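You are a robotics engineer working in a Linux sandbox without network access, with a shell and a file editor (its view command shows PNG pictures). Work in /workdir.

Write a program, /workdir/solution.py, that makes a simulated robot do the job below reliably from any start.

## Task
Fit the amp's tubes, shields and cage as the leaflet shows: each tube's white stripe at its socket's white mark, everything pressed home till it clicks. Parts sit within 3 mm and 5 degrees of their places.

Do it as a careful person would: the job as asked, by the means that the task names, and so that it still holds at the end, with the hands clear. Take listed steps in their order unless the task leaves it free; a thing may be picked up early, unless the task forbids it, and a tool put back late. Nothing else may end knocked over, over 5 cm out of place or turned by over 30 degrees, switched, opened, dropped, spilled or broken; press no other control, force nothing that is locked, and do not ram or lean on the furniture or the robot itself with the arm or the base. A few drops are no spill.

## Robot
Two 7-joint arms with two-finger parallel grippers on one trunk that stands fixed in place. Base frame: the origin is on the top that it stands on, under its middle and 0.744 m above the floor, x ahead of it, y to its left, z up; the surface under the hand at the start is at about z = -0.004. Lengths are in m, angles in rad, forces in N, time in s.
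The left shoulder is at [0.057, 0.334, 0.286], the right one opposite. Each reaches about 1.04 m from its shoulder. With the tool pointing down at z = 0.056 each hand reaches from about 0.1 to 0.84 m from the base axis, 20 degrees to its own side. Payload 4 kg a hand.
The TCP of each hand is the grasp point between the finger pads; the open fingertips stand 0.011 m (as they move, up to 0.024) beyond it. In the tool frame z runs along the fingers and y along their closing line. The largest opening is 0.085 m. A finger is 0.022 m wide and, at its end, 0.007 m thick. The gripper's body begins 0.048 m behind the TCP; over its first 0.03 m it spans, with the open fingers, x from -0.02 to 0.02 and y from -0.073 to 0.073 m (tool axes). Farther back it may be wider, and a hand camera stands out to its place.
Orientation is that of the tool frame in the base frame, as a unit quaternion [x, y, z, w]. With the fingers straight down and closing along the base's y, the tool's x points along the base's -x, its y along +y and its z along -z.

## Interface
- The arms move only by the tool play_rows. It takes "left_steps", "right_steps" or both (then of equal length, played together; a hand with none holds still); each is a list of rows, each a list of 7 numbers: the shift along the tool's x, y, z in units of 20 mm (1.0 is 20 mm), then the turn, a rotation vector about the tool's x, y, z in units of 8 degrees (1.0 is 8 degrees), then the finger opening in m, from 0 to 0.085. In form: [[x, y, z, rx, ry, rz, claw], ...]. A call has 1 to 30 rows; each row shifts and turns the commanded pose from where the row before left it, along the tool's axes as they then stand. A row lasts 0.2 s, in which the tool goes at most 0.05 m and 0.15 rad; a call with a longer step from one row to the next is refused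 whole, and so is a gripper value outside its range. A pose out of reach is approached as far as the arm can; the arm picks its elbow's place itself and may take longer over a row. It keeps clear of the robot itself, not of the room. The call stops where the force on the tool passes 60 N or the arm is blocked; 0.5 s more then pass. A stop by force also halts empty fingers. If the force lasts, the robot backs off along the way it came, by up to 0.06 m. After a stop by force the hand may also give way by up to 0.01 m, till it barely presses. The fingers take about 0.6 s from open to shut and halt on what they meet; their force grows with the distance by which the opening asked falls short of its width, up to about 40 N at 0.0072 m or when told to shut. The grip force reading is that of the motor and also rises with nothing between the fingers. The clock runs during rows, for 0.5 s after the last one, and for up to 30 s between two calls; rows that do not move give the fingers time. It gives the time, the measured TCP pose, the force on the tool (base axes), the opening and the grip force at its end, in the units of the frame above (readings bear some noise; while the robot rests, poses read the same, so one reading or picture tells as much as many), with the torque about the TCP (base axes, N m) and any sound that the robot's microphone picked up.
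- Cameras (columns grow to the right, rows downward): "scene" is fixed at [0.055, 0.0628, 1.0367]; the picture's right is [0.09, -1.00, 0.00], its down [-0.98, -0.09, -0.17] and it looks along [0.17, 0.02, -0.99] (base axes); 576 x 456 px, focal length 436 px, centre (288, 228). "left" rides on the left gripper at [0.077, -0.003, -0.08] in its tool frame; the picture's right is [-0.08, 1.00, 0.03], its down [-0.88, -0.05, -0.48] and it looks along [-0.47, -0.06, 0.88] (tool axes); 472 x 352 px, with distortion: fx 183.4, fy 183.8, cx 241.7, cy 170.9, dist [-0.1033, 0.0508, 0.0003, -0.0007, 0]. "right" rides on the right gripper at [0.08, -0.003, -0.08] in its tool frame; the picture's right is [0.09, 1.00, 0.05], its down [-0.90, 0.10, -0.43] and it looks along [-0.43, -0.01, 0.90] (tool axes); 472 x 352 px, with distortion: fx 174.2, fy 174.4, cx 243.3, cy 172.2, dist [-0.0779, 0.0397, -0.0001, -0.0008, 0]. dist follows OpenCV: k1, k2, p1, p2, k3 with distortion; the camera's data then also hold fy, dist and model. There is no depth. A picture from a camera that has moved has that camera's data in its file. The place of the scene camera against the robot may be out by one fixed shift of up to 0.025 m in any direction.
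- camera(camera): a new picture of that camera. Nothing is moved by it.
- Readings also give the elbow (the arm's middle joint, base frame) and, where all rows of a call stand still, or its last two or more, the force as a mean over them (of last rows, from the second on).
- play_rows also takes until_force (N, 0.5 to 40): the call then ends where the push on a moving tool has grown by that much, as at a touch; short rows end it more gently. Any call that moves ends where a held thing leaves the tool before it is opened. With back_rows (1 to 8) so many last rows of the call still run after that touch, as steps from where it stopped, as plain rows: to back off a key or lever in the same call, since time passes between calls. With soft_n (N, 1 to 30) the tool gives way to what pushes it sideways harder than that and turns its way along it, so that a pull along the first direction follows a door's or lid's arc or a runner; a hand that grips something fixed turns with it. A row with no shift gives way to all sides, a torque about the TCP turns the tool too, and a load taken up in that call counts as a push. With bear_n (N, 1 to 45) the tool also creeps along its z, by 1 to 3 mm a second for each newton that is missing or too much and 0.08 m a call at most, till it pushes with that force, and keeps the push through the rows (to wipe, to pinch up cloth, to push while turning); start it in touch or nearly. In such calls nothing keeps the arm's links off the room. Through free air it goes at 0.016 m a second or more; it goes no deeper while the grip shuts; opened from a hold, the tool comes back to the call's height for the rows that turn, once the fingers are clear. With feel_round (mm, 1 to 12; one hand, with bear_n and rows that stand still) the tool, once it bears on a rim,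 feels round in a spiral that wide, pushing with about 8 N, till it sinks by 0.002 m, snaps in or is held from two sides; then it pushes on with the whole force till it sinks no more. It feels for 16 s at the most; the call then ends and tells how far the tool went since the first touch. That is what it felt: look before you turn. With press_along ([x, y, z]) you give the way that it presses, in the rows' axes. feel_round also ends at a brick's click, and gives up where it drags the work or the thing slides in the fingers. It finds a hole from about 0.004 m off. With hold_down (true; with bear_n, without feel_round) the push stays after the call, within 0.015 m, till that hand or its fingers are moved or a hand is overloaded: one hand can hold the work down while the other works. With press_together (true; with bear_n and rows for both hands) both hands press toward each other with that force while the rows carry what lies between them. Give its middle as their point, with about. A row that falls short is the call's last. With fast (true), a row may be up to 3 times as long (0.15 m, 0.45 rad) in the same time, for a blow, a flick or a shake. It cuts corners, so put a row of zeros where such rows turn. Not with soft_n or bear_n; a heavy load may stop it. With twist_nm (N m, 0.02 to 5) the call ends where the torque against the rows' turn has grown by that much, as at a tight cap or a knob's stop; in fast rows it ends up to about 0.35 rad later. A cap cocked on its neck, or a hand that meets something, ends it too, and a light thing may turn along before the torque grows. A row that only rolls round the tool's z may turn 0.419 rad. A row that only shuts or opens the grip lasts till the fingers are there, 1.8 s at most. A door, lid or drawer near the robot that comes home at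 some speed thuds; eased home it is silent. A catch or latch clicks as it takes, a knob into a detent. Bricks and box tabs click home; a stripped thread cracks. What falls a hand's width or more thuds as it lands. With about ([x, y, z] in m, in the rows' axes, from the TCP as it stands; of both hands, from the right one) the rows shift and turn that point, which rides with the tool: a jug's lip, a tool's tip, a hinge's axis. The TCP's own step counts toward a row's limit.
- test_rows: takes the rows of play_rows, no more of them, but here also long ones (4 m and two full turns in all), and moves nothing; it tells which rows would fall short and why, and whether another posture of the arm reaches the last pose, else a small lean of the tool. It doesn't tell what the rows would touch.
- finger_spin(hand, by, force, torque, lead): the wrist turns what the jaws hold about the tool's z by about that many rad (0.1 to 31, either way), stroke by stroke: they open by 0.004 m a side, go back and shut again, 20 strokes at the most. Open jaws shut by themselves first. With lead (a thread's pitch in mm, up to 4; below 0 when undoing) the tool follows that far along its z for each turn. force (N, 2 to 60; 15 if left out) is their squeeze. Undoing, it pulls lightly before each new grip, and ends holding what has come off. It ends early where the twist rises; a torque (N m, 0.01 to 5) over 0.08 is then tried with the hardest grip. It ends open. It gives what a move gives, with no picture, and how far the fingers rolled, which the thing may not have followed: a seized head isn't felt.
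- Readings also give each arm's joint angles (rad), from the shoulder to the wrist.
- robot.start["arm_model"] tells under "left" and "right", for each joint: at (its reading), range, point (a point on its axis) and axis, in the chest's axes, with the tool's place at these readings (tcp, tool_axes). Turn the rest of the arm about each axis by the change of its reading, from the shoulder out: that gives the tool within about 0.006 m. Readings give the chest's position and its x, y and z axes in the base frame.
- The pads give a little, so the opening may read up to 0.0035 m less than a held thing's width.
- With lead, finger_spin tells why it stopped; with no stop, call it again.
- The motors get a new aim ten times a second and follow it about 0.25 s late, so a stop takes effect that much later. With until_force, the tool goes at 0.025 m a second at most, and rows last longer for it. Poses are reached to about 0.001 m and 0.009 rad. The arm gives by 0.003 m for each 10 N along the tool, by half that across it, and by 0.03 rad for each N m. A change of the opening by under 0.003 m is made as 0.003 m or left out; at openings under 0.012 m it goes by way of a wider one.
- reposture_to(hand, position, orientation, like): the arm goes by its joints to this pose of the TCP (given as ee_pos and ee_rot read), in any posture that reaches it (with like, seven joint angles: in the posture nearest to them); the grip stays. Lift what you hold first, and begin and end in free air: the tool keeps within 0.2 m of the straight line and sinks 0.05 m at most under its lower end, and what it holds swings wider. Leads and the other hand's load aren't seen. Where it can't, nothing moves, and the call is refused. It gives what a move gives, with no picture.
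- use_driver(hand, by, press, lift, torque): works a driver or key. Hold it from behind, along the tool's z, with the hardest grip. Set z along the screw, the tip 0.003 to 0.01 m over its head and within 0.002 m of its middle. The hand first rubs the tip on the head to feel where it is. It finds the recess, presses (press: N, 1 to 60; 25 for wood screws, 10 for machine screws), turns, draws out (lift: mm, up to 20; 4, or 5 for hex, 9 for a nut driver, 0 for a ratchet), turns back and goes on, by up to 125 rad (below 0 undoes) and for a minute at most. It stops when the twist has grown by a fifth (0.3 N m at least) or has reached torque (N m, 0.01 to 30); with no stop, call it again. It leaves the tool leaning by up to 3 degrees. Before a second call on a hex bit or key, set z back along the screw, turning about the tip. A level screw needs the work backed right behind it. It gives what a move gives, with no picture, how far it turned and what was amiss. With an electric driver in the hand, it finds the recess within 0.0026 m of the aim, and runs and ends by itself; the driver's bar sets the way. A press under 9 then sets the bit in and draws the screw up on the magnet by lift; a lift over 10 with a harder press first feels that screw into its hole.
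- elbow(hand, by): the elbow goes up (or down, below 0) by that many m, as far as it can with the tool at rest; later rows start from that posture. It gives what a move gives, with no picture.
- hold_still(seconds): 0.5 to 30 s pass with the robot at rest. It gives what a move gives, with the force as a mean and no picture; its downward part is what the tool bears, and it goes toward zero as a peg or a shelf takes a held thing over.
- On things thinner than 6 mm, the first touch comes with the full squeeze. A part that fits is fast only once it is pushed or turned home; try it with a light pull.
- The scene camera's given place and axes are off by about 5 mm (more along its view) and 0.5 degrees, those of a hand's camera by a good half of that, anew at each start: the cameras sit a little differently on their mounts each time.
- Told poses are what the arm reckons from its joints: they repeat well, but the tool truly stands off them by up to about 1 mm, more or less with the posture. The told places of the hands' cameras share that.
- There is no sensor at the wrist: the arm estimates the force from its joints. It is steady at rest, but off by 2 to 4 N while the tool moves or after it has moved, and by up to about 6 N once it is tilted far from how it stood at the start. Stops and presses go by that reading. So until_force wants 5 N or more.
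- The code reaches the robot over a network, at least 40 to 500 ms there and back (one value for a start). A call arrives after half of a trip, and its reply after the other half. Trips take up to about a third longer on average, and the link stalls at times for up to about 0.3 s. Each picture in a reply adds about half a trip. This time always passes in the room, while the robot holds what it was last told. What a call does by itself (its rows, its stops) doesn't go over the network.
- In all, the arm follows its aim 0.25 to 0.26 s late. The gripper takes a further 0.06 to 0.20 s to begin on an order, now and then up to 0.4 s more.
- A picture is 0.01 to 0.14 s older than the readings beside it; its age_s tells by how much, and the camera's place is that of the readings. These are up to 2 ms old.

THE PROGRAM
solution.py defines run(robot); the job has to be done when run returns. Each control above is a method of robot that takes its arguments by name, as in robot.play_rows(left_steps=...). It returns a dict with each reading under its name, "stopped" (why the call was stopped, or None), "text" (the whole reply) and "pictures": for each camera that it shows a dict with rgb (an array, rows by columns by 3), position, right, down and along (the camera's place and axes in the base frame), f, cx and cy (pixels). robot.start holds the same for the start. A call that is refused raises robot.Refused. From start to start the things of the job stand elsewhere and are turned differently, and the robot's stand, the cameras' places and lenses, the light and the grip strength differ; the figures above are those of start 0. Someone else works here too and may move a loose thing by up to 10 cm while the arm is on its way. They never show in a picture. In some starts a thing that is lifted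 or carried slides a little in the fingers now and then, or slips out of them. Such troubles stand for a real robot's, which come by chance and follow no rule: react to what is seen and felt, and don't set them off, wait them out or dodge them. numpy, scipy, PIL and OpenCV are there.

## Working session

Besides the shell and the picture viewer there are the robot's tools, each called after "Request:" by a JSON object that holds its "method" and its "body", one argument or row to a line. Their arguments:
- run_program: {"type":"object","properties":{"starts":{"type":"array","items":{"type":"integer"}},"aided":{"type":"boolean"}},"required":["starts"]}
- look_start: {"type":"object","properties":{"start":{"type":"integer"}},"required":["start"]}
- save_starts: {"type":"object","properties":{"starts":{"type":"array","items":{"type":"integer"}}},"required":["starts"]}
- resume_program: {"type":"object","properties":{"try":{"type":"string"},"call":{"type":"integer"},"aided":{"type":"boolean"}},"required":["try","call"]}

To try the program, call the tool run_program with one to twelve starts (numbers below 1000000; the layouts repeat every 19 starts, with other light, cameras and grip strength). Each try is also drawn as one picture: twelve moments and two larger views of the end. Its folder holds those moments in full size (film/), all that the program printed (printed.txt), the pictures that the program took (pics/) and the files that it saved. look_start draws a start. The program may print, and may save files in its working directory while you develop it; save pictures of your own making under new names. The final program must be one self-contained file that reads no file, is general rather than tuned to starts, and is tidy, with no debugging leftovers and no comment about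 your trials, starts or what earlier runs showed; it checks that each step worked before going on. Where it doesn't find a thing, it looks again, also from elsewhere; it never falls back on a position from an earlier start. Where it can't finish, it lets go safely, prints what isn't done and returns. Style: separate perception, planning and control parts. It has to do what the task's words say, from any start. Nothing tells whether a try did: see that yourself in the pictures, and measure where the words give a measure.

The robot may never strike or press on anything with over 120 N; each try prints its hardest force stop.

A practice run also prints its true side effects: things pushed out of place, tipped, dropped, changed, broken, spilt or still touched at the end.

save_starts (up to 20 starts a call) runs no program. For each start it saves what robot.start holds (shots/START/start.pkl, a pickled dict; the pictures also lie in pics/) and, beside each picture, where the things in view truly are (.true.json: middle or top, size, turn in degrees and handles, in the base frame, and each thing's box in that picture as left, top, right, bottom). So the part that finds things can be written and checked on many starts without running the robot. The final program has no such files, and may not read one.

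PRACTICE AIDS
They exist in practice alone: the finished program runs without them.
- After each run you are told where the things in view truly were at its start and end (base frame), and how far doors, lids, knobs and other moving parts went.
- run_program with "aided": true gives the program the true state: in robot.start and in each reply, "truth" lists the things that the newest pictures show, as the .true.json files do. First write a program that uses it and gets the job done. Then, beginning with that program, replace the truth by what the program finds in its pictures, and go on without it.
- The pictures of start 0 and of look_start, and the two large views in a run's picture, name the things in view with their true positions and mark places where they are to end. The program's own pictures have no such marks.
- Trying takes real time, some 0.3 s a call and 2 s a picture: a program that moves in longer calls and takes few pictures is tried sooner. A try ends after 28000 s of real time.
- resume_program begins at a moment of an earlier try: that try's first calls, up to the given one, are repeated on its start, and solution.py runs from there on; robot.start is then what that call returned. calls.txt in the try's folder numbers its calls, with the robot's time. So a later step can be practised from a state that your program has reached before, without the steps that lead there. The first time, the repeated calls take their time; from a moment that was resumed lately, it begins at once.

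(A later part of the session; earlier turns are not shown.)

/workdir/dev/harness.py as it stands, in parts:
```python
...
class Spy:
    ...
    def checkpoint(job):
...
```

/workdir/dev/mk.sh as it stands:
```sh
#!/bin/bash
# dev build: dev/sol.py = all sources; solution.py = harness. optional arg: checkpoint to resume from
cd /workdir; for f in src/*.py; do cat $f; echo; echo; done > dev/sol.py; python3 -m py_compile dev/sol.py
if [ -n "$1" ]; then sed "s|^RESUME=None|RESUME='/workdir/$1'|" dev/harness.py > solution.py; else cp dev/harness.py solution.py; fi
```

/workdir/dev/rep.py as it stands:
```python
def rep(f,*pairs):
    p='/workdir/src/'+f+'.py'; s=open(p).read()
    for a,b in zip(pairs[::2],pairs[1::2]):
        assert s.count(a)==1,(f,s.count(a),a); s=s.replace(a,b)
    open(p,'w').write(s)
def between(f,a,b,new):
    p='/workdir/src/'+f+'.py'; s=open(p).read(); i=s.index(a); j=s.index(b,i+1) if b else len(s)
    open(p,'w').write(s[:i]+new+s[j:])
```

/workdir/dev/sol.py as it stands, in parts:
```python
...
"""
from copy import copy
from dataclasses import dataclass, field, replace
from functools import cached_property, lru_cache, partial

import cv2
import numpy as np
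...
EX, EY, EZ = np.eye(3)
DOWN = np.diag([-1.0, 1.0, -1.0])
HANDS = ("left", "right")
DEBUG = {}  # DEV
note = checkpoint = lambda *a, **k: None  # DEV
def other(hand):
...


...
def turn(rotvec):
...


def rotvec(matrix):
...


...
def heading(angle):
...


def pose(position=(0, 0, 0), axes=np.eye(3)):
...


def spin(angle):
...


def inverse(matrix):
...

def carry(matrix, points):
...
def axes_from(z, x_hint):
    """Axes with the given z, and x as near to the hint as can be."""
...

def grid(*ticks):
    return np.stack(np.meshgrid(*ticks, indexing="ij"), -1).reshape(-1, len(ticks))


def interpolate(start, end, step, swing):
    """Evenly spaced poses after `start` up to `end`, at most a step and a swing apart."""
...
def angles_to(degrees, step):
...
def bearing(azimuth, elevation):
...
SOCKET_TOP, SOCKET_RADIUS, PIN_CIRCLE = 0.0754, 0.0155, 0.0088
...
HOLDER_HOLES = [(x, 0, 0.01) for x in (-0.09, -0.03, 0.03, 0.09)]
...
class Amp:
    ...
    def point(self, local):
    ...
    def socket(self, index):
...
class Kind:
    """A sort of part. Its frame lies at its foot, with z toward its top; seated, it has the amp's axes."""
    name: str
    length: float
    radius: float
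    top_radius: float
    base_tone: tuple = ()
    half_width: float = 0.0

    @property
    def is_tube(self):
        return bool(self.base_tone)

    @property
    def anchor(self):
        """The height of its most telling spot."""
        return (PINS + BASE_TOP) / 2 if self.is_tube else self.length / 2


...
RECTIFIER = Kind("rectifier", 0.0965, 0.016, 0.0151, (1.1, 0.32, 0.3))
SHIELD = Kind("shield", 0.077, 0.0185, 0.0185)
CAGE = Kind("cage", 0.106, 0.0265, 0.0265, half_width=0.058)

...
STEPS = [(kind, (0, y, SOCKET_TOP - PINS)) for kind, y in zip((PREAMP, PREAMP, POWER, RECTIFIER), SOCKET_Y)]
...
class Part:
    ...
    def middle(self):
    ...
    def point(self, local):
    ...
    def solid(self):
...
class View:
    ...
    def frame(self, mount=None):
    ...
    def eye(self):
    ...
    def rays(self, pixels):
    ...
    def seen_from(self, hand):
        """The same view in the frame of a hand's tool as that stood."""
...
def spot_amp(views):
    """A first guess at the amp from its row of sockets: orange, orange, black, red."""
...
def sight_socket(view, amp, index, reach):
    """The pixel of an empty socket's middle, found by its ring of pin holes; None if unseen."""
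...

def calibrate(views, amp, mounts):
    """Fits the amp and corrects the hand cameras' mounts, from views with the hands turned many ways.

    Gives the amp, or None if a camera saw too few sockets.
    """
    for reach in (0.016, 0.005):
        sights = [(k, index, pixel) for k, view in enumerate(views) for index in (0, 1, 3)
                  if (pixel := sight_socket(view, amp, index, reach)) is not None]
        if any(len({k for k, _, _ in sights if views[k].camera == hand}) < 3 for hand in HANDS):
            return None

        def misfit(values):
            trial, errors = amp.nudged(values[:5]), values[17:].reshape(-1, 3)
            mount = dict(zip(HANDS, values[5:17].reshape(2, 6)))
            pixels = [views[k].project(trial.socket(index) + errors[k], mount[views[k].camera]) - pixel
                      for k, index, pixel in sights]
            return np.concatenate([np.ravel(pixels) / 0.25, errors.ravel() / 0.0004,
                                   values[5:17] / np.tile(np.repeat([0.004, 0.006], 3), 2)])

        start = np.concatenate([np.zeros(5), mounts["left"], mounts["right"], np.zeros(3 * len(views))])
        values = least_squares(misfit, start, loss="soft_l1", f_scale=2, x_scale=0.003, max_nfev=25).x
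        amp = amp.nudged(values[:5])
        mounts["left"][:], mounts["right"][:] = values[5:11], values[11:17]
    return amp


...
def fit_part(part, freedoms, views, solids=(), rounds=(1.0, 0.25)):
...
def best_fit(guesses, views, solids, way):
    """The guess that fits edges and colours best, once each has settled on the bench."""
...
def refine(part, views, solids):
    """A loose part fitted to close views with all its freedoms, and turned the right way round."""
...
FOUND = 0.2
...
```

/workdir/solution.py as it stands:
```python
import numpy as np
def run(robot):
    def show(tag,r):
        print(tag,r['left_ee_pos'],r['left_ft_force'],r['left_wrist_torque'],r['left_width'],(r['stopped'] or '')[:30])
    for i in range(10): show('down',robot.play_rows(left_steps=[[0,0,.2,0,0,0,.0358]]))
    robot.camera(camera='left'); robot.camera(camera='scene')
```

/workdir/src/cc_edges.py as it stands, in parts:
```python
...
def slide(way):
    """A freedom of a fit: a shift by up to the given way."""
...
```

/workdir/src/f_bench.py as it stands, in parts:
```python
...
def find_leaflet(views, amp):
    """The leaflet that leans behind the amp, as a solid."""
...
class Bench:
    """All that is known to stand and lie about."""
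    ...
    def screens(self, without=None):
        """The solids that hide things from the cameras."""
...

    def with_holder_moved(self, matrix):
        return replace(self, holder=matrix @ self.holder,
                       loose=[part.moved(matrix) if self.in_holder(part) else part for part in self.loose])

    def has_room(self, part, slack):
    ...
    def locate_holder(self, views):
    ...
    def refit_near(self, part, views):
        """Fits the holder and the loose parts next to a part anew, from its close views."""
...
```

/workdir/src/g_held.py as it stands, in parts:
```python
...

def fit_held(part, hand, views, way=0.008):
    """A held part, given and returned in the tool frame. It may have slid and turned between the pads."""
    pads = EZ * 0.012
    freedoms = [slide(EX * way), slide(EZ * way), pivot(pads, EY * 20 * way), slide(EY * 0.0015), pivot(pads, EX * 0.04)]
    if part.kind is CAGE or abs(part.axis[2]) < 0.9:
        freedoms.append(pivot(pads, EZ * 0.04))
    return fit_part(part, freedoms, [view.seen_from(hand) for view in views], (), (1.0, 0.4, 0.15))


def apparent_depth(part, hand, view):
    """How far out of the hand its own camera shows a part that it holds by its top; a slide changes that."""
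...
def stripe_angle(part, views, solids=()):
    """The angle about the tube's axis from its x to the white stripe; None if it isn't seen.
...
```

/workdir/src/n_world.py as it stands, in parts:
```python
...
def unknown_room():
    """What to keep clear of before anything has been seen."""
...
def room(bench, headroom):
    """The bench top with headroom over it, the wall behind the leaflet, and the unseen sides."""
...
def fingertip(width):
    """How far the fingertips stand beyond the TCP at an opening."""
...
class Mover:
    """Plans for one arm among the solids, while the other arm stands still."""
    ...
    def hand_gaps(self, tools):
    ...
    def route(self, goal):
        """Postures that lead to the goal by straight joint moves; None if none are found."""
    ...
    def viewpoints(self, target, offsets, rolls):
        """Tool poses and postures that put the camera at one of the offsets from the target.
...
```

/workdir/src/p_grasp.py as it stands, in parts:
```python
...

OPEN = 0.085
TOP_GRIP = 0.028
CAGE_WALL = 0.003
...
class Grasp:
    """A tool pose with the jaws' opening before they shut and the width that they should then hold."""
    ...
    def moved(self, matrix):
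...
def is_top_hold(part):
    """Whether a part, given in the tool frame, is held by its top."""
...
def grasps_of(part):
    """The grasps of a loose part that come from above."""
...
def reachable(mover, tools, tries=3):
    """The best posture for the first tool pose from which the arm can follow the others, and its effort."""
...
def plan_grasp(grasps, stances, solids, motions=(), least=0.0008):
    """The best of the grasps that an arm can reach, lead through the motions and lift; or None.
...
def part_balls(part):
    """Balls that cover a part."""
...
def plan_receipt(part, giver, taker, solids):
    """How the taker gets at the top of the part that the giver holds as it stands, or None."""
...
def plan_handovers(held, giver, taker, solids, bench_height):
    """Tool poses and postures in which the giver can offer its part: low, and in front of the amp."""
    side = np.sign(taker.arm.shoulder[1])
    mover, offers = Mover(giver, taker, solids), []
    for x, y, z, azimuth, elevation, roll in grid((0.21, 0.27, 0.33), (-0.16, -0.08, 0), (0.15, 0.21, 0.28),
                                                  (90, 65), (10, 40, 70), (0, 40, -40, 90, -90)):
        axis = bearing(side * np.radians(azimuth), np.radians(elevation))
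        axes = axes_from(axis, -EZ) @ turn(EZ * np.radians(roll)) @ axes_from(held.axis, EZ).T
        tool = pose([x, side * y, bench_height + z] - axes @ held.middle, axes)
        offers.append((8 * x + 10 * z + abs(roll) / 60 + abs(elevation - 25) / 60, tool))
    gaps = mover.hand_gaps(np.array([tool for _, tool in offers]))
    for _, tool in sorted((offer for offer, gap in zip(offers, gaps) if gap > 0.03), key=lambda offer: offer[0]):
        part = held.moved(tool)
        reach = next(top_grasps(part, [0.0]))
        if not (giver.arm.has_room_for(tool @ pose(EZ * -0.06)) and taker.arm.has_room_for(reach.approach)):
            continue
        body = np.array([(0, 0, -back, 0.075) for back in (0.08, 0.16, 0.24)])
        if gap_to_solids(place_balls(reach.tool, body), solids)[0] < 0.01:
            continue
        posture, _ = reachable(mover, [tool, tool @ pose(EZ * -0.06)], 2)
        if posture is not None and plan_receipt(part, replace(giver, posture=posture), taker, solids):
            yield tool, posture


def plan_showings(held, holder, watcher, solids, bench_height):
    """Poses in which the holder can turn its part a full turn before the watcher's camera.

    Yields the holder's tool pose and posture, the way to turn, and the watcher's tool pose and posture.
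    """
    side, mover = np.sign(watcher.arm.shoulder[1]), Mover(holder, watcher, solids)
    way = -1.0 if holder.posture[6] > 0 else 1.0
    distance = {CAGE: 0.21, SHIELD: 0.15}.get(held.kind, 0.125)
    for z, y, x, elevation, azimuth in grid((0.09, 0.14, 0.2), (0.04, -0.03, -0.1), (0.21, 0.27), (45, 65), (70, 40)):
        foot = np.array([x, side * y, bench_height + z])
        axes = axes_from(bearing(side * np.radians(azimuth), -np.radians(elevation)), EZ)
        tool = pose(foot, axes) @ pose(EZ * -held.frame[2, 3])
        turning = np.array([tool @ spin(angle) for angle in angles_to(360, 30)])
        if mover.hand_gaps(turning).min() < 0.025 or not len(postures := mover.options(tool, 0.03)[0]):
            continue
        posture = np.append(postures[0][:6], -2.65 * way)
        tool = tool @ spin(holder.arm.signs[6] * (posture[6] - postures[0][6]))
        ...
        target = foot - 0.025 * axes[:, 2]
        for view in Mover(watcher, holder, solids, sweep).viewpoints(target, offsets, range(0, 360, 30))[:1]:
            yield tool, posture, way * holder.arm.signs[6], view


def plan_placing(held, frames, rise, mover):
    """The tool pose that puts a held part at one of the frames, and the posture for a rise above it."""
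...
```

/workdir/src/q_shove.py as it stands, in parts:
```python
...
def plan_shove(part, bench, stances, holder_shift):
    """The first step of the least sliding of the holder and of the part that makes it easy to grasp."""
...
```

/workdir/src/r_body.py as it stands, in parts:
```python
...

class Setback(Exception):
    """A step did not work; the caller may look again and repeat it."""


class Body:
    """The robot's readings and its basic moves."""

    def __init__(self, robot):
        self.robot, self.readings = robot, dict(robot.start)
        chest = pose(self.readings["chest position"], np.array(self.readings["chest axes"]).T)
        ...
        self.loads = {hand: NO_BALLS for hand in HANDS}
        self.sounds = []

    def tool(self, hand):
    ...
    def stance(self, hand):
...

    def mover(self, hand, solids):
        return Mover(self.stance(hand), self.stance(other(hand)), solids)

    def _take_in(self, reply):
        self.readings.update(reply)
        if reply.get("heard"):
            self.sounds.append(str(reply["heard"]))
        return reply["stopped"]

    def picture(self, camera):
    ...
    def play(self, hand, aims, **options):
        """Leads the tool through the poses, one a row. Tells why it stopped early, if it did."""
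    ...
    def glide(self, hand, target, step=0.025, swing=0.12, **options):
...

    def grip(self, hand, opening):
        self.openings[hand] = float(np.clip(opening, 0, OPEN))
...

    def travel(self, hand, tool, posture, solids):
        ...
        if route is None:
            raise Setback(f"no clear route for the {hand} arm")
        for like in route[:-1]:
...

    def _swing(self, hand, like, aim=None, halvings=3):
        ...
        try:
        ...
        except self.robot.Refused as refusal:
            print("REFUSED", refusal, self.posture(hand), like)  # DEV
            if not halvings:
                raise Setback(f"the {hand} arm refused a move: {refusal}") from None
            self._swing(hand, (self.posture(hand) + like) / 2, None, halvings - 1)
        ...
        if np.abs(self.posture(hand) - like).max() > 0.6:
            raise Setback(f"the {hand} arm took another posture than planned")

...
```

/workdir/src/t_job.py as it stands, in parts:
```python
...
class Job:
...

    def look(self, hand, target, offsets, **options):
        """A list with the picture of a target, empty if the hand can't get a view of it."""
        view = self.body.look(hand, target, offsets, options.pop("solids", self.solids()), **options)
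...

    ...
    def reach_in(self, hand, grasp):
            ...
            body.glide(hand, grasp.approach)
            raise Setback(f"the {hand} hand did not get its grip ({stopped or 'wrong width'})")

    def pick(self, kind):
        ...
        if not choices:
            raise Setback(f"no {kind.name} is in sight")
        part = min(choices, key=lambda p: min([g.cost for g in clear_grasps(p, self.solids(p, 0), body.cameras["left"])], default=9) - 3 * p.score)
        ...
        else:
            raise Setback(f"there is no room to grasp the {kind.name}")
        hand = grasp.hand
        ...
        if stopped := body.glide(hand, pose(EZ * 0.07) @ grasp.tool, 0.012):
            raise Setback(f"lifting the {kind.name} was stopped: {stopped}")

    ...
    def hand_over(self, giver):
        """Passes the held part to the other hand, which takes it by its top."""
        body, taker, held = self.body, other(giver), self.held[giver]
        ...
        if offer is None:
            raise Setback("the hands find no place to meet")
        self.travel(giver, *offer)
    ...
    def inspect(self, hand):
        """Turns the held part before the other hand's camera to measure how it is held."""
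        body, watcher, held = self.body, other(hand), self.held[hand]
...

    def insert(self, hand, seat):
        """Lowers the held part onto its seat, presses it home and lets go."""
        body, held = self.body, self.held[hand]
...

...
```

View /workdir/v/hover.png

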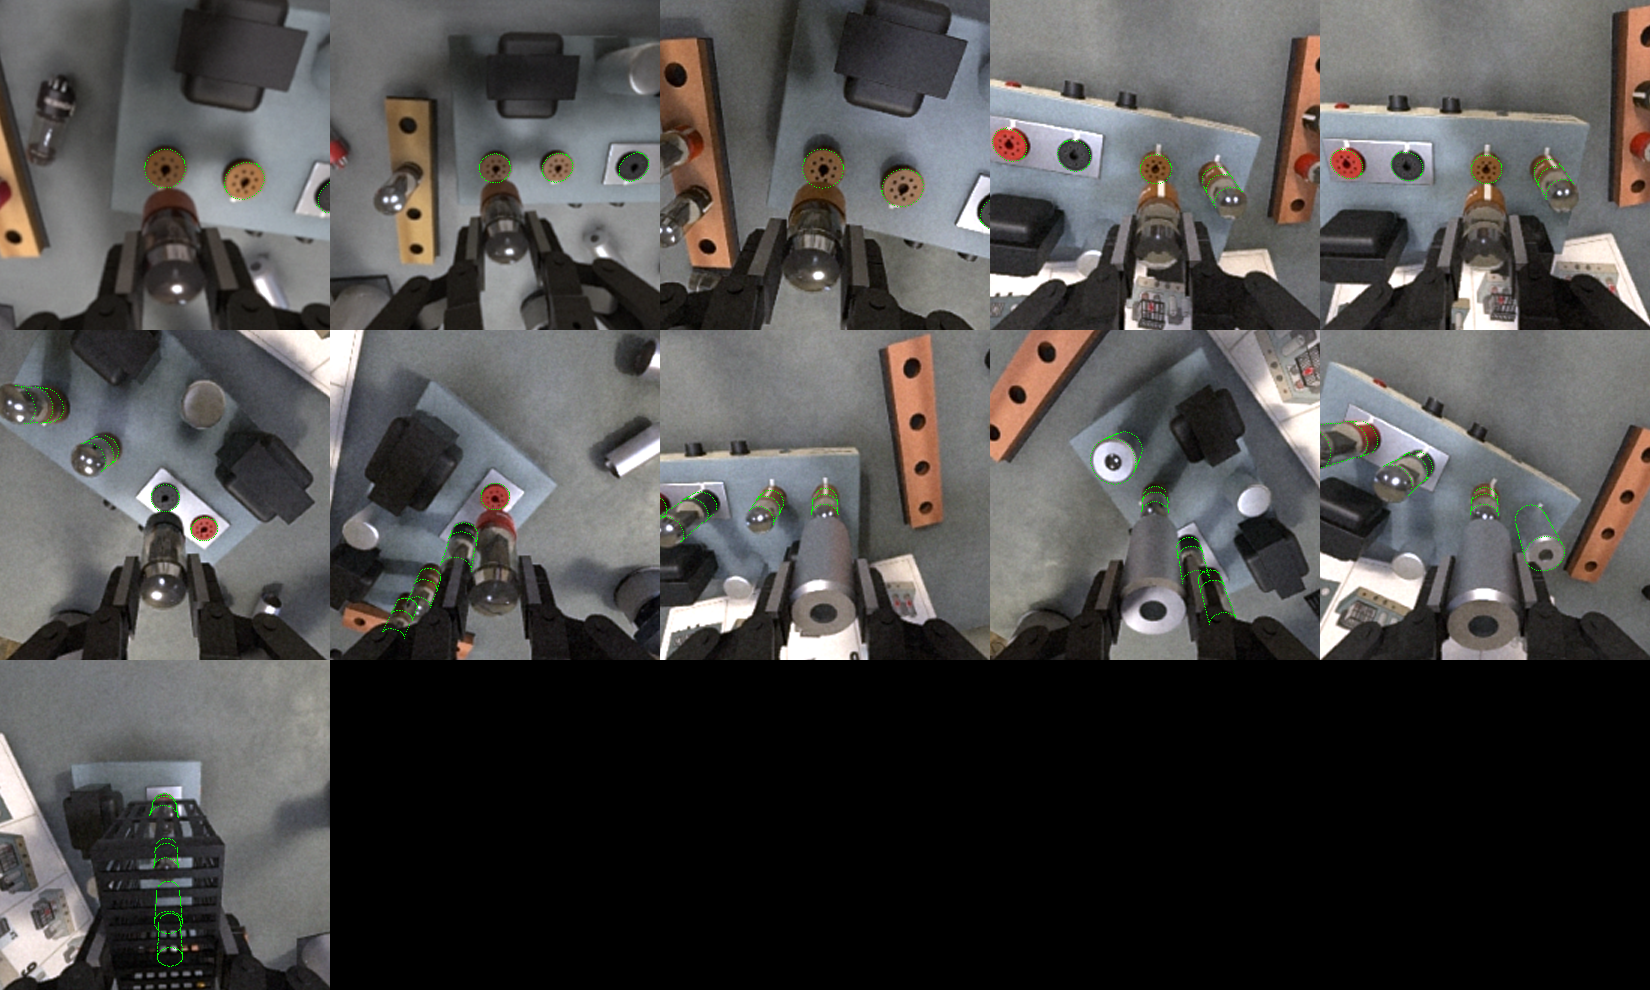

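```bash
cd /workdir && mv src/t_job.py dev/t_job_old.py && cat > src/s_scout.py <<'EOF'
# ======================================================================================
# Control: looking about
# ======================================================================================

# Where along the row of sockets to look, from which azimuth and elevation, and the camera's rolls.
CALIBRATION_VIEWS = [(0.03, 115, 48, range(0, 360, 30)), (0.06, 180, 62, range(0, 360, 30)),
                     (-0.06, 180, 62, range(0, 360, 30)), (0.02, 180, 80, (0, 15, -15)),
                     (0, 180, 85, (90, 75, 105)), (-0.02, 180, 80, (180, 165, 195))]


def overhead(distance):
    """Camera offsets: straight above if the arm gets there, else leaning."""
    return [distance * EZ, (distance + 0.04) * EZ] + [
        distance * bearing(azimuth, np.radians(elevation)) / np.sin(np.radians(elevation))
        for elevation in (70, 50) for azimuth in angles_to(360, 90)]


def aslant(distance, azimuth, elevation):
    """Camera offsets near a bearing, which is given in degrees."""
    return [(distance + more) * bearing(np.radians(azimuth + aside), np.radians(elevation + higher))
            for more, higher in ((0, 0), (0.03, 12)) for aside in (0, 25, -25)]


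def azimuth_of(way):
    return np.degrees(np.arctan2(way[1], way[0]))


def hands_for(point):
    """Both hands, the nearer first."""
    return HANDS if point[1] > 0 else HANDS[::-1]


class Scout:
    """Takes the hands about the bench, and keeps what their cameras have found."""

    def __init__(self, body):
        self.body, self.bench = body, None
        self.is_surveyed = False

    def solids(self, without=None, headroom=0.04):
        return unknown_room() if self.bench is None else room(self.bench, headroom) + self.bench.solids(without)

    def travel(self, hand, tool, posture):
        self.body.travel(hand, tool, posture, self.solids())

    def look(self, hand, target, offsets, headroom=0.04, rolls=range(0, 360, 30)):
        """A list with the picture of a target from one of the offsets, empty if the hand gets to none."""
        body, solids = self.body, self.solids(headroom=headroom)
        for tool, posture in body.mover(hand, solids).viewpoints(np.asarray(target, float), offsets, rolls)[:3]:
            try:
                body.travel(hand, tool, posture, solids)
            except NoWay:
                continue
            return [body.picture(hand)]
        return []

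    def park(self, hand):
        place = np.array([0.38, 0.4 if hand == "left" else -0.4, 0.36])
        if np.linalg.norm(self.body.tool(hand)[:3, 3] - place) < 0.01:
            return
        mover = self.body.mover(hand, self.solids())
        tools = [pose(place, DOWN) @ spin(angle) for angle in angles_to(360, 90)]
        for (posture, _), tool in sorted(((reachable(mover, [tool]), tool) for tool in tools), key=lambda o: o[0][1]):
            if posture is not None:
                with suppress(NoWay):
                    return self.travel(hand, tool, posture)
        raise NoWay(f"the {hand} arm can't get out of the way")

    def find_amp(self):
        """Finds the amp and the leaflet, and calibrates the hand cameras on the sockets."""
        self.bench, views, amp = None, [], None
        for hand in HANDS:
            self.park(hand)
        for hand, y in (("left", 0.0), ("left", 0.15), ("right", -0.15), ("right", 0.0)):
            self.park(other(hand))
            views += self.look(hand, (0.4, y, 0.05) + self.body.variation(0.03), aslant(0.42, 180, 75))
            if (amp := spot_amp(views[-1:])) is not None:
                break
        else:
            raise Setback("the amp is not in sight")
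        for hand, side in zip(HANDS, (1, -1)):
            self.park(other(hand))
            for y, azimuth in ((0.05, 180), (0.22, 170)):
                target = amp.point([0.2, side * y, 0.1]) + self.body.variation(0.03)
                views += self.look(hand, target, aslant(0.42, side * azimuth, 55))
        if (leaflet := find_leaflet(views, amp)) is None:
            raise Setback("the leaflet is not in sight")
        self.bench, close = Bench(amp, leaflet), []
        for hand, side in (("right", -1), ("left", 1)):
            self.park(other(hand))
            for y, azimuth, elevation, rolls in CALIBRATION_VIEWS:
                offsets = [distance * bearing(np.radians(side * azimuth), np.radians(elevation))
                           for distance in (0.17, 0.195, 0.22)]
                close += self.look(hand, amp.point([0, side * y, SOCKET_TOP]), offsets, 0.105, rolls)
        if (amp := calibrate(close, amp, self.body.mounts)) is None:
            raise Setback("the sockets are not seen well enough")
        self.bench = Bench(amp, find_leaflet(views, amp) or leaflet)
        note("amp", amp=amp, leaflet=self.bench.leaflet, views=views + close, mounts=self.body.mounts, support=DEBUG["leaflet"])  # DEV

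    def survey(self, wanted):
        """Looks over the whole bench for the wanted parts, and again from other places if one is missing."""
        bench, views = self.bench, []
        for shift in (0.0, 0.065):
            places = grid(np.arange(0.13, 0.6, 0.13) - shift, np.arange(-0.35, 0.43, 0.14) - shift, [bench.amp.bench])
            places += EY * bench.amp.frame[1, 3] / 2 + self.body.variation(0.03)
            places = [place for place in places if bench.leaflet.distance(place + 0.05 * EZ) > 0]
            for hand in HANDS:
                self.park(other(hand))
                for place in sorted((p for p in places if hands_for(p)[0] == hand), key=lambda p: abs(p[1])):
                    views += self.look(hand, place, overhead(0.26), 0.115)
            bench.locate_holder(views)
            if bench.holder is not None and wanted[0].is_tube:
                views += self.look_at_holder()
            bench.survey(views, wanted)
            note("survey", bench=bench, views=views, wanted=wanted, found=[(p.kind.name, round(p.score, 2), p.middle) for p in bench.loose])  # DEV
            if len(bench.loose) == len(wanted):
                break
        self.is_surveyed = True

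    def look_at_holder(self):
        holder, views = self.bench.holder, []
        hand = hands_for(holder[:3, 3])[0]
        self.park(other(hand))
        for azimuth, x in ((90, 0.05), (90, -0.05), (-90, 0)):
            offsets = aslant(0.25, azimuth_of(holder[:3, 0]) + azimuth, 48)
            views += self.look(hand, carry(holder, [x, 0, 0.05]), offsets, 0.115)
        return views

    def examine(self, part):
        """Fits a loose part anew from close by, and finds which end is its top."""
        bench, views = self.bench, []
        distance = 0.21 if part.kind is CAGE else 0.17
        azimuths = azimuth_of(part.axis) + np.array((0, 180, 90) if part.kind is SHIELD else (45, 165, 285))
        for hand in hands_for(part.middle):
            self.park(other(hand))
            for offsets in [overhead(distance)] + [aslant(distance, azimuth, 52) for azimuth in azimuths]:
                views += self.look(hand, part.middle + self.body.variation(0.015), offsets)
            if len(views) > 2:
                break
        found = refine(part, views, bench.screens(part))
        note("examine", part=part, found=found, views=views, screens=bench.screens(part), score=found.score, shift=found.middle - part.middle, ends=None if part.kind.is_tube else DEBUG.get("ends"))  # DEV
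        if found.score < FOUND:
            raise Setback(f"the {part.kind.name} is not where it was expected")
        part.frame, part.score = found.frame, found.score
        bench.refit_near(part, views)

    def confirm(self, part, hand):
        """A last look before a hand closes in, since someone may have moved the part."""
        view = self.body.picture(hand)
        seen = best_fit([part], [view], self.bench.screens(part), 0.004)
        note("confirm", part=part, found=seen, views=[view], score=seen.score, shift=seen.middle - part.middle)  # DEV
        if seen.score < 0.3 * part.score or np.linalg.norm(seen.middle - part.middle) > 0.004:
            raise Setback(f"the {part.kind.name} has moved")

    def look_at_seat(self, hand, seat):
        """Views of a seat from the amp's front. They also show if the amp has shifted."""
        bench, views = self.bench, []
        for aside in (-30, 30):
            offsets = aslant(0.24 if seat.kind is CAGE else 0.18, azimuth_of(-bench.amp.frame[:3, 0]) + aside, 48)
            views += self.look(hand, seat.point(EZ * 0.03), offsets)
        views += self.look(hand, bench.amp.point([0, 0, SOCKET_TOP]), overhead(0.25))
        return views
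EOF
cat > src/t_hands.py <<'EOF'
# ======================================================================================
# Control: handling the parts
# ======================================================================================

EASY_GRASP = 2.5
SLIDE = 0.0015


class Handler:
    """Picks, passes and seats one part at a time. `held` is given in the tool frame of `hand`."""

    def __init__(self, body, scout):
        self.body, self.scout = body, scout
        self.hand = self.held = self.held_depth = None
        self.holder_shift = np.zeros(3)

    def hold(self, hand, part):
        self.hand, self.held = hand, part
        self.body.loads = {name: part_balls(part) if name == hand else NO_BALLS for name in HANDS}

    def let_go(self, play):
        """Opens the holding hand a little and draws it back along its fingers."""
        body, hand = self.body, self.hand
        body.grip(hand, body.width(hand) + play)
        self.hold(None, None)
        body.back_off(hand)

    def reach_in(self, hand, grasp):
        """Moves the open jaws from the approach round a thing and shuts them; backs out if that fails."""
        body = self.body
        stopped = (body.glide(hand, grasp.approach)
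                   or body.glide(hand, grasp.tool @ pose(EZ * -0.05))
                   or body.glide(hand, grasp.tool, 0.004, until_force=9))
        short = -(inverse(grasp.tool) @ body.tool(hand))[2, 3]
        note("reach", hand=hand, stopped=stopped, short=short, force=body.force(hand))  # DEV
        if not stopped or short < 0.005:
            width = body.grip(hand, 0)
            note("shut", hand=hand, width=width, expected=grasp.width, force=body.force(hand))  # DEV
            if max(grasp.width - 0.0045, EMPTY) < width < grasp.width + 0.004:
                return
        body.grip(hand, grasp.opening)
        body.glide(hand, grasp.approach, 0.012)
        raise Setback(f"the {hand} hand did not get its grip")

    # ---- from the bench

    def grasp_for(self, part):
        return plan_grasp(grasps_of(part), self.body.stances(hands_for(part.middle)), self.scout.solids(part, 0))

    def go_to(self, grasp):
        self.scout.park(other(grasp.hand))
        self.body.grip(grasp.hand, grasp.opening)
        self.scout.travel(grasp.hand, grasp.approach, grasp.posture)

    def pick(self, kind):
        """Lifts the handiest loose part of a kind, after making room round it if need be."""
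        body, scout = self.body, self.scout
        choices = {part: self.grasp_for(part) for part in scout.bench.loose if part.kind is kind}
        if not choices:
            raise Setback(f"no {kind.name} is in sight")
        part = min(choices, key=lambda p: (choices[p].cost if choices[p] else 9) - 3 * p.score)
        for shoves in range(5):
            scout.examine(part)
            grasp = self.grasp_for(part)
            note("grasp", grasp=grasp, cost=grasp and grasp.cost, bench=scout.bench, part=part)  # DEV
            if grasp is not None and grasp.cost < EASY_GRASP + 0.4 * shoves:
                break
            shove = plan_shove(part, scout.bench, body.stances(hands_for(part.middle)), self.holder_shift)
            if shove is None:
                break
            self.shove(shove)
            grasp = None
        if grasp is None:
            raise Setback(f"there is no room to grasp the {kind.name}")
        self.go_to(grasp)
        scout.confirm(part, grasp.hand)
        self.reach_in(grasp.hand, grasp)
        scout.bench.loose.remove(part)
        self.hold(grasp.hand, part.moved(inverse(body.aims[grasp.hand])))
        if stopped := body.glide(grasp.hand, pose(EZ * 0.07) @ grasp.tool, 0.012):
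            raise Setback(f"lifting the {kind.name} was stopped: {stopped}")

    def shove(self, shove):
        """Slides the holder in the jaws, or a part under the fingertips."""
        body, bench, grasp, hand = self.body, self.scout.bench, shove.grasp, shove.grasp.hand
        self.go_to(grasp)
        if shove.part is None:
            self.reach_in(hand, grasp)
        else:
            self.scout.confirm(shove.part, hand)
            body.glide(hand, pose(EZ * 0.012) @ grasp.tool, 0.012)
            touched = body.glide(hand, pose(EZ * -0.012) @ grasp.tool, 0.002, until_force=6)
            note("touch", stopped=touched, height=body.tool(hand)[2, 3] - grasp.tool[2, 3], force=body.force(hand))  # DEV
            if not touched:
                body.back_off(hand)
                raise Setback(f"the fingertips missed the {shove.part.kind.name}")
            body.shift(hand, EZ * -0.003)
        start, aim = body.tool(hand), body.aims[hand]
        stations = [aim] + [motion @ aim for motion in shove.motions]
        stopped = None  # DEV
        stopped = \
        body.play(hand, [step for a, b in zip(stations, stations[1:]) for step in interpolate(a, b, 0.004, 0.05)],
                  until_force=22)
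        motion = on_level(body.tool(hand) @ inverse(start), start[:3, 3])
        note("shove", what=shove.part and shove.part.kind.name, plan=shove.shift, stopped=stopped, force=body.force(hand), went=body.tool(hand)[:3, 3] - start[:3, 3], views=[body.picture(hand)])  # DEV
        if shove.part is None:
            body.grip(hand, grasp.opening)
            self.holder_shift += carry(motion, bench.holder[:3, 3]) - bench.holder[:3, 3] + rotvec(motion[:3, :3])
            bench.move_holder(motion)
        else:
            body.shift(hand, EZ * 0.018, 0.004)
            shove.part.frame = motion @ shove.part.frame
        body.back_off(hand)

    # ---- between the hands

    def hand_over(self):
        """Passes the held part to the other hand, which takes it by its top."""
        body, scout, giver, taker = self.body, self.scout, self.hand, other(self.hand)
        name = self.held.kind.name
        scout.park(taker)
        body.grip(taker, OPEN)
        offer = body.choose(plan_handovers(self.held, body.stance(giver), body.stance(taker), scout.solids(),
                                           scout.bench.amp.bench))
        if offer is None:
            raise Setback("the hands find no place to meet")
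        scout.travel(giver, *offer)
        part = self.held.moved(body.tool(giver))
        round_axis = axes_from(part.axis, body.tool(giver)[:3, 2]) * (0.24 if part.kind is CAGE else 0.17)
        views = []
        for sign in (1, -1):
            bearings = np.radians(grid((35, 50, 65), (60 * sign, 90 * sign, 30 * sign)))
            views += scout.look(taker, part.middle, [round_axis @ bearing(around, up) for up, around in bearings])
        self.refit_held(views + [body.picture(giver)])
        part = self.held.moved(body.tool(giver))
        grasp = plan_receipt(part, body.stance(giver), body.stance(taker), scout.solids())
        if grasp is None:
            raise Setback(f"the {taker} hand can't get at the top of the {name}")
        scout.travel(taker, grasp.approach, grasp.posture)
        self.refit_held(views + [body.picture(hand) for hand in HANDS])
        offered = self.held.moved(body.tool(giver))
        body.grip(taker, grasp.opening)
        self.reach_in(taker, grasp.moved(offered.frame @ inverse(part.frame)))
        self.let_go(0.018)
        self.hold(taker, offered.moved(inverse(body.aims[taker])))
        scout.park(giver)

    def refit_held(self, views):
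        found = fit_held(self.held, [view.seen_from(self.hand) for view in views])
        note("offer", hand=self.hand, part=self.held, found=found, views=views, score=found.score, shift=found.middle - self.held.middle)  # DEV
        if found.score < 0.12:
            raise Setback(f"the {found.kind.name} is not seen in the hand")
        self.hold(self.hand, found)

    def inspect(self):
        """Turns the held part before the other hand's camera to measure how it is held."""
        body, scout, hand, watcher = self.body, self.scout, self.hand, other(self.hand)
        kind = self.held.kind
        scout.park(watcher)
        body.grip(watcher, OPEN)
        showing = body.choose(plan_showings(self.held, body.stance(hand), body.stance(watcher), scout.solids(),
                                            scout.bench.amp.bench))
        if showing is None:
            raise Setback(f"there is no room to look at the {kind.name}")
        tool, posture, way, viewpoint = showing
        scout.travel(hand, tool, posture)
        scout.travel(watcher, *viewpoint)
        before, views = body.picture(hand), []
        for angle in angles_to(360, 40 if kind.is_tube else 60):
            if stopped := body.glide(hand, tool @ spin(way * angle), swing=0.25):
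                raise Setback(f"turning the {kind.name} was stopped: {stopped}")
            views.append(body.picture(watcher).seen_from(hand))
        after = body.picture(hand)
        raw = [copy(v) for v in views]  # DEV
        found = fit_held(self.held, views)
        stripe = stripe_angle(found, views) if kind.is_tube else np.pi
        note("inspect", hand=hand, part=self.held, found=found, views=raw + [before, after], score=found.score, foot=found.frame[:3, 3], axis=found.axis, stripe=stripe, ev=DEBUG.get("stripe"), depths=[apparent_depth(found, hand, v) - found.middle[2] for v in (before, after)], at=tool[:3, 3])  # DEV
        if found.score < 0.2 or stripe is None:
            raise Setback(f"the {kind.name} is not seen well in the hand")
        self.hold(hand, replace(found, frame=found.frame @ spin(stripe - np.pi)))
        self.held_depth = apparent_depth(self.held, hand, before)
        self.check_hold(after)
        scout.park(watcher)

    def check_hold(self, view):
        note("hold", part=self.held, hand=self.hand, views=[view], slid=apparent_depth(self.held, self.hand, view) - self.held_depth)  # DEV
        if abs(apparent_depth(self.held, self.hand, view) - self.held_depth) > SLIDE:
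            raise Setback(f"the {self.held.kind.name} has slid in the fingers")

    # ---- onto the amp

    def insert(self, seat):
        """Lowers the held part onto its seat, presses it home and lets go."""
        body, scout, hand, kind = self.body, self.scout, self.hand, seat.kind
        turns = angles_to(360, {SHIELD: 30, CAGE: 180}.get(kind, 360))
        rise = 0.03 + max((part.length for part in scout.bench.covered_by(seat)), default=0.03)
        placing = plan_placing(self.held, [seat.frame @ spin(angle) for angle in turns], rise,
                               body.mover(hand, scout.solids()))
        if placing is None:
            raise Setback(f"the {hand} arm can't reach the seat of the {kind.name}")
        tool, posture = placing
        scout.travel(hand, pose(EZ * rise) @ tool, posture)
        view = body.picture(hand)
        self.check_hold(view)
        if kind.is_tube:
            offset = socket_offset(view, scout.bench.amp, len(scout.bench.seated))
            note("hover", hand=hand, part=self.held, views=[view], seat=seat, offset=offset, expect=self.held.moved(body.tool(hand)).middle)  # DEV
            if offset is None:
                raise Setback("the sockets are not where they were")
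            tool = pose(offset) @ tool
        body.has_clicked = False
        try:
            tool = self.lower(tool)
            self.press(hand, tool[2, 3] - 0.0025, 44)
        finally:
            if not body.has_clicked and body.tool(hand)[2, 3] > tool[2, 3] + kind.lead_in:
                body.glide(hand, pose(EZ * rise) @ tool, 0.01)
        regrasp, held = Grasp(body.aims[hand], body.width(hand) + 0.009, body.width(hand)), self.held
        self.let_go(0.009)
        if not body.has_clicked:
            self.press_top(hand, seat)
        if not body.has_clicked:
            body.grip(hand, regrasp.opening)
            self.reach_in(hand, regrasp)
            self.hold(hand, held)
            body.glide(hand, pose(EZ * rise) @ tool, 0.01)
            raise Setback(f"the {kind.name} did not click home")
        scout.bench.seated.append(seat)
        body.grip(hand, OPEN)

    def lower(self, tool):
        """Feels the way down to a tool pose, trying spots round it. Gives the pose at which the part went in."""
        body, hand, kind = self.body, self.hand, self.held.kind
        for spot in [np.zeros(3), *0.0018 * heading(angles_to(360, 60))]:
            aim = pose(spot) @ tool
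            body.glide(hand, pose(EZ * (body.aims[hand][2, 3] - tool[2, 3])) @ aim)
            if not body.glide(hand, pose(EZ * 0.018) @ aim, 0.004, until_force=7):
                self.check_hold(body.picture(hand))
                body.glide(hand, pose(EZ * -0.002) @ aim, 0.003, until_force=7)
            height = body.tool(hand)[2, 3] - tool[2, 3]
            note("lower", spot=spot, height=height, force=body.force(hand), click=body.has_clicked, off=body.tool(hand)[:3, 3] - aim[:3, 3])  # DEV
            if body.has_clicked or height < kind.lead_in:
                return aim
            body.glide(hand, pose(EZ * max(height + 0.004, 0.019)) @ aim, 0.01)
            self.check_hold(body.picture(hand))
        raise Setback(f"the {kind.name} does not go onto its seat")

    def press(self, hand, lowest, hardest):
        """Pushes down harder step by step, giving way sideways, until something clicks; then eases off."""
        body = self.body
        for _ in range(16):
            force = body.force(hand)
            if body.has_clicked or force[2] > hardest or body.tool(hand)[2, 3] < lowest:
                break
            body.shift(hand, 0.00012 * force * [1, 1, 0] - 0.002 * EZ)
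        note("pressed", steps=_, click=body.has_clicked, force=force, over=body.tool(hand)[2, 3] - lowest)  # DEV
        body.shift(hand, EZ * max(body.tool(hand)[2, 3] - body.aims[hand][2, 3], 0))

    def press_top(self, hand, seat):
        """Presses a part that stands loose on its seat with the fingertips, which can't slip on it."""
        body = self.body
        opening = 2 * seat.kind.top_radius * seat.scale - 0.021
        top = seat.point(EZ * seat.kind.length) + EZ * fingertip(opening)
        tool = pose(top, axes_from(-EZ, body.tool(hand)[:3, 0]))
        body.grip(hand, opening)
        body.glide(hand, pose(EZ * 0.02) @ tool)
        if body.glide(hand, pose(EZ * -0.008) @ tool, 0.003, until_force=7):
            self.press(hand, top[2] - 0.006, 48)
        body.back_off(hand)

    def put_down(self):
        """Sets the held part down where there is room."""
        body, scout, hand = self.body, self.scout, self.hand
        scout.park(other(hand))
        place = body.choose(plan_put_downs(self.held, scout.bench, body.stance(hand), body.stance(other(hand))))
        if place is None:
            raise Setback(f"there is no room to put the {self.held.kind.name} down")
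        tool, posture = place
        scout.travel(hand, pose(EZ * 0.07) @ tool, posture)
        body.glide(hand, pose(EZ * -0.008) @ tool, 0.003, until_force=6)
        self.let_go(0.014)

    def recover(self):
        """After a setback: finds out if the part is still held, and opens the hands that are empty."""
        body = self.body
        if self.hand is not None and body.grip(self.hand, 0) < EMPTY:
            print(f"The {self.held.kind.name} has slipped out of the {self.hand} hand.")
            self.hold(None, None)
        if self.hand is None:
            self.scout.is_surveyed = False
        for hand in HANDS:
            if hand != self.hand:
                with suppress(Setback):
                    self.scout.park(hand)
                    body.grip(hand, OPEN)
EOF
cat > src/u_job.py <<'EOF'
# ======================================================================================
# The job
# ======================================================================================

class Job:
    """Takes the leaflet's steps in order, and repeats what does not work."""

    def __init__(self, robot):
        self.body = Body(robot)
        self.scout = Scout(self.body)
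        self.handler = Handler(self.body, self.scout)
        self.steps = list(STEPS)

    def persist(self, action, tries):
        """Repeats an action until it goes through. Tells if it did."""
        for attempt in range(tries):
            self.body.attempt = attempt
            checkpoint(self)  # DEV
            try:
                action()
                return True
            except Setback as setback:
                print(f"Setback: {setback}.")
                note("setback", text=str(setback))  # DEV
                self.handler.recover()
        return False

    def seat(self, step):
        kind, place = step
        amp = self.scout.bench.amp
        return Part(kind, amp.scale, pose(amp.point(place), amp.frame[:3, :3]))

    def fit_next(self):
        """Carries the next step on from wherever it stands."""
        scout, handler = self.scout, self.handler
        wanted = [kind for kind, _ in self.steps]
        if handler.held is None:
            if not scout.is_surveyed:
                scout.survey(wanted)
            handler.pick(wanted[0])
        if not is_top_hold(handler.held):
            handler.hand_over()
        handler.inspect()
        handler.insert(self.seat(self.steps[0]))

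    def verify(self):
        """Looks whether the part that clicked last sits as it should."""
        scout, bench = self.scout, self.scout.bench
        seat = bench.seated[-1]
        hand = min(HANDS, key=lambda h: np.linalg.norm(self.body.tool(h)[:3, 3] - seat.middle))
        views = scout.look_at_seat(hand, seat)
        found = fit_part(seat, [slide(0.003 * way) for way in (EX, EY, 2 * EZ)], views, bench.screens(seat))
        stripe = stripe_angle(found, views[:2], bench.screens(seat)) if seat.kind.is_tube else None
        note("verify", part=seat, found=found, views=views, bench=bench, score=found.score, shift=found.middle - seat.middle, stripe=stripe and np.degrees(stripe) - 180, seat=seat.middle)  # DEV

    def clear_hands(self):
        for hand in HANDS:
            self.scout.park(hand)

    def work(self):
        if self.scout.bench is not None or self.persist(self.scout.find_amp, 4):
            while self.steps and self.persist(self.fit_next, 6):
                self.steps.pop(0)
                self.persist(self.verify, 2)
        if self.handler.held is not None:
            self.persist(self.handler.put_down, 4)
        self.persist(self.clear_hands, 3)
        if self.steps:
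            print("Not fitted:", ", ".join(kind.name for kind, _ in self.steps))
        else:
            print("All parts have clicked home.")


def run(robot):
    Job(robot).work()
EOF
python3 - <<'EOF'
exec(open('/workdir/dev/rep.py').read())
rep('a_head','from copy import copy\n','from contextlib import suppress\nfrom copy import copy\n','from functools import cached_property, lru_cache, partial\n','from functools import cached_property, lru_cache, partial\nfrom itertools import islice\n',
'def grid(*ticks):','''def on_level(motion, point):
    """The share of a motion, as it moves a point, that goes along the bench."""
    axes = turn(EZ * rotvec(motion[:3, :3]))
    return pose((carry(motion, point) - axes @ point) * [1, 1, 0], axes)


def grid(*ticks):''')
rep('b_kit','''    base_tone: tuple = ()
    half_width: float = 0.0
''','''    base_tone: tuple = ()
    half_width: float = 0.0
    lead_in: float = 0.003
''','SHIELD = Kind("shield", 0.077, 0.0185, 0.0185)','SHIELD = Kind("shield", 0.077, 0.0185, 0.0185, lead_in=0.0065)',
'half_width=0.058)','half_width=0.058, lead_in=0.0038)',
'''"""A sort of part. Its frame lies at its foot, with z toward its top; seated, it has the amp's axes."""''',
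'''"""A sort of part. Its frame lies at its foot, with z toward its top; seated, it has the amp's axes.

    If it goes down to within `lead_in` of its seat without a push, it has found its way in.
    """''')
rep('g_held','def fit_held(part, hand, views, way=0.008):','def fit_held(part, views, way=0.008):','[view.seen_from(hand) for view in views], (), (1.0, 0.4, 0.15)','views, (), (1.0, 0.4, 0.15)',
'"""A held part, given and returned in the tool frame. It may have slid and turned between the pads."""','"""A held part fitted to views, all in the tool frame. It may have slid and turned between the pads."""')
rep('d_amp','def calibrate(','''def socket_offset(view, amp, first_empty):
    """How far off its expected place a view shows the nearest empty socket; None if it shows none."""
    for index in (0, 1, 3):
        if index >= first_empty and (pixel := sight_socket(view, amp, index, 0.006)) is not None:
            (ray,), expected = view.rays([pixel]), amp.socket(index)
            return view.eye + ray * (expected[2] - view.eye[2]) / ray[2] - expected
    return None


def calibrate(''')
rep('f_bench','''    def with_holder_moved(self, matrix):
        return replace(self, holder=matrix @ self.holder,
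                       loose=[part.moved(matrix) if self.in_holder(part) else part for part in self.loose])
''','''    def move_holder(self, matrix):
        for part in filter(self.in_holder, self.loose):
            part.frame = matrix @ part.frame
        self.holder = matrix @ self.holder

    def with_holder_moved(self, matrix):
        bench = replace(self, loose=[copy(part) for part in self.loose])
        bench.move_holder(matrix)
        return bench

    def covered_by(self, cover):
        return [part for part in self.seated if part is not cover and cover.solid().distance(part.middle) < 0]
''')
rep('p_grasp','OPEN = 0.085\n','OPEN, EMPTY = 0.085, 0.0008\n','-2.65 * way','-2.79 * way',
'''        if posture is not None and plan_receipt(part, replace(giver, posture=posture), taker, solids):
            yield tool, posture''','''        if (posture is not None and plan_receipt(part, replace(giver, posture=posture), taker, solids)
                and mover.route(posture)):
            yield tool, posture''',
'''        for view in Mover(watcher, holder, solids, sweep).viewpoints(target, offsets, range(0, 360, 30))[:1]:
            yield tool, posture, way * holder.arm.signs[6], view
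''','''        for view in Mover(watcher, holder, solids, sweep).viewpoints(target, offsets, range(0, 360, 30))[:1]:
            if mover.route(posture) and Mover(watcher, replace(holder, posture=posture), solids).route(view[1]):
                yield tool, posture, way * holder.arm.signs[6], view
''')
open('/workdir/src/p_grasp.py','a').write('''

def plan_put_downs(held, bench, stance, partner):
    """Tool poses that rest a held part on a free spot, and the postures above them.

    A part held by its top is stood up, a tube in the holder; any other is laid down.
    """
    amp, upright = bench.amp, is_top_hold(held)
    in_holder = upright and held.kind.is_tube and bench.holder is not None
    spots = grid(np.arange(0.2, 0.5, 0.03), np.arange(-0.39, 0.4, 0.03), [amp.bench])
    spots = carry(bench.holder, amp.scale * np.array(HOLDER_HOLES)) if in_holder else spots
    level = axes_from(held.axis, -EZ)
    mover = Mover(stance, partner, replace(bench, holder=None if in_holder else bench.holder).solids() + room(bench, -0.04))
    corners = carry(held.frame, grid(*held.corners.T)) if held.kind is CAGE or upright else None
    for spot in sorted(spots, key=lambda spot: np.linalg.norm(spot - stance.arm.shoulder * [0, 0.7, 0] - 0.3 * EX)):
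        for angle in angles_to(360, 45):
            axes = (turn(EZ * angle) if upright else axes_from(heading(angle), EZ)) @ level.T
            height = held.radius if corners is None else -((corners - held.middle) @ axes[2]).min()
            tool = pose(spot + EZ * height - axes @ held.middle, axes)
            if mover.hand_gaps(tool[None])[0] > 0.008:
                posture, _ = reachable(mover, [pose(EZ * 0.07) @ tool, tool])
                if posture is not None:
                    yield tool, posture
''')
between('r_body','class Setback','class Body','''class Setback(Exception):
    """A step did not work; the caller may look again and repeat it."""


class NoWay(Setback):
    """An arm finds no way to a pose. It has met nothing."""


''')
between('r_body','\n    def look(self',None,'')
rep('r_body','''        self.sounds = []
''','''        self.has_clicked = False
        self.attempt = 0

    def variation(self, size):
        """A level shift that is new at each repeated attempt, so that things are seen from elsewhere."""
        return size * min(self.attempt, 1) * heading(2.4 * self.attempt)

    def choose(self, plans):
        """The best of the plans, or at a repeated attempt one of the next best; None if there are none."""
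        return ([None] + list(islice(plans, self.attempt % 4 + 1)))[-1]
''','''        if reply.get("heard"):
            self.sounds.append(str(reply["heard"]))
''','''        self.has_clicked |= "snap" in str(reply.get("heard"))
''','''    def mover(self''','''    def stances(self, hands):
        return {hand: self.stance(hand) for hand in hands}

    def mover(self''','''    def grip(self''','''    def shift(self, hand, way, step=0.025):
        return self.glide(hand, pose(way) @ self.aims[hand], step)

    def back_off(self, hand):
        return self.glide(hand, self.aims[hand] @ pose(EZ * -0.065), 0.012)

    def grip(self''','raise Setback(f"no clear route for the {hand} arm")','raise NoWay(f"there is no clear route for the {hand} arm")',
'raise Setback(f"the {hand} arm refused a move: {refusal}")','raise NoWay(f"the {hand} arm refused a move: {refusal}")',
'raise Setback(f"the {hand} arm took another posture than planned")','raise NoWay(f"the {hand} arm took another posture than planned")',
'print("REFUSED", refusal, self.posture(hand), like)  # DEV','note("refused", hand=hand, a=self.posture(hand), b=like)  # DEV')
rep('t_hands','''        stopped = None  # DEV
        stopped = \\
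''','''        stopped = (  # DEV
''','''                  until_force=22)
''','''                  until_force=22)
        )  # DEV
''')
EOF
dev/mk.sh && echo ok
```

```text
ok
```

```bash
cd /workdir && python3 - <<'EOF'
exec(open('/workdir/dev/rep.py').read())
rep('t_hands','''            self.press(hand, tool[2, 3] - 0.0025, 44)
        finally:
            if not body.has_clicked and body.tool(hand)[2, 3] > tool[2, 3] + kind.lead_in:
                body.glide(hand, pose(EZ * rise) @ tool, 0.01)
''','''        except Setback:
            body.glide(hand, pose(EZ * rise) @ tool, 0.01)
            raise
        self.press(hand, tool[2, 3] - 0.0025, 44)
''')
EOF
dev/mk.sh; python3 -m pyflakes dev/sol.py 2>/dev/null | head
```

```text
(no output)
```

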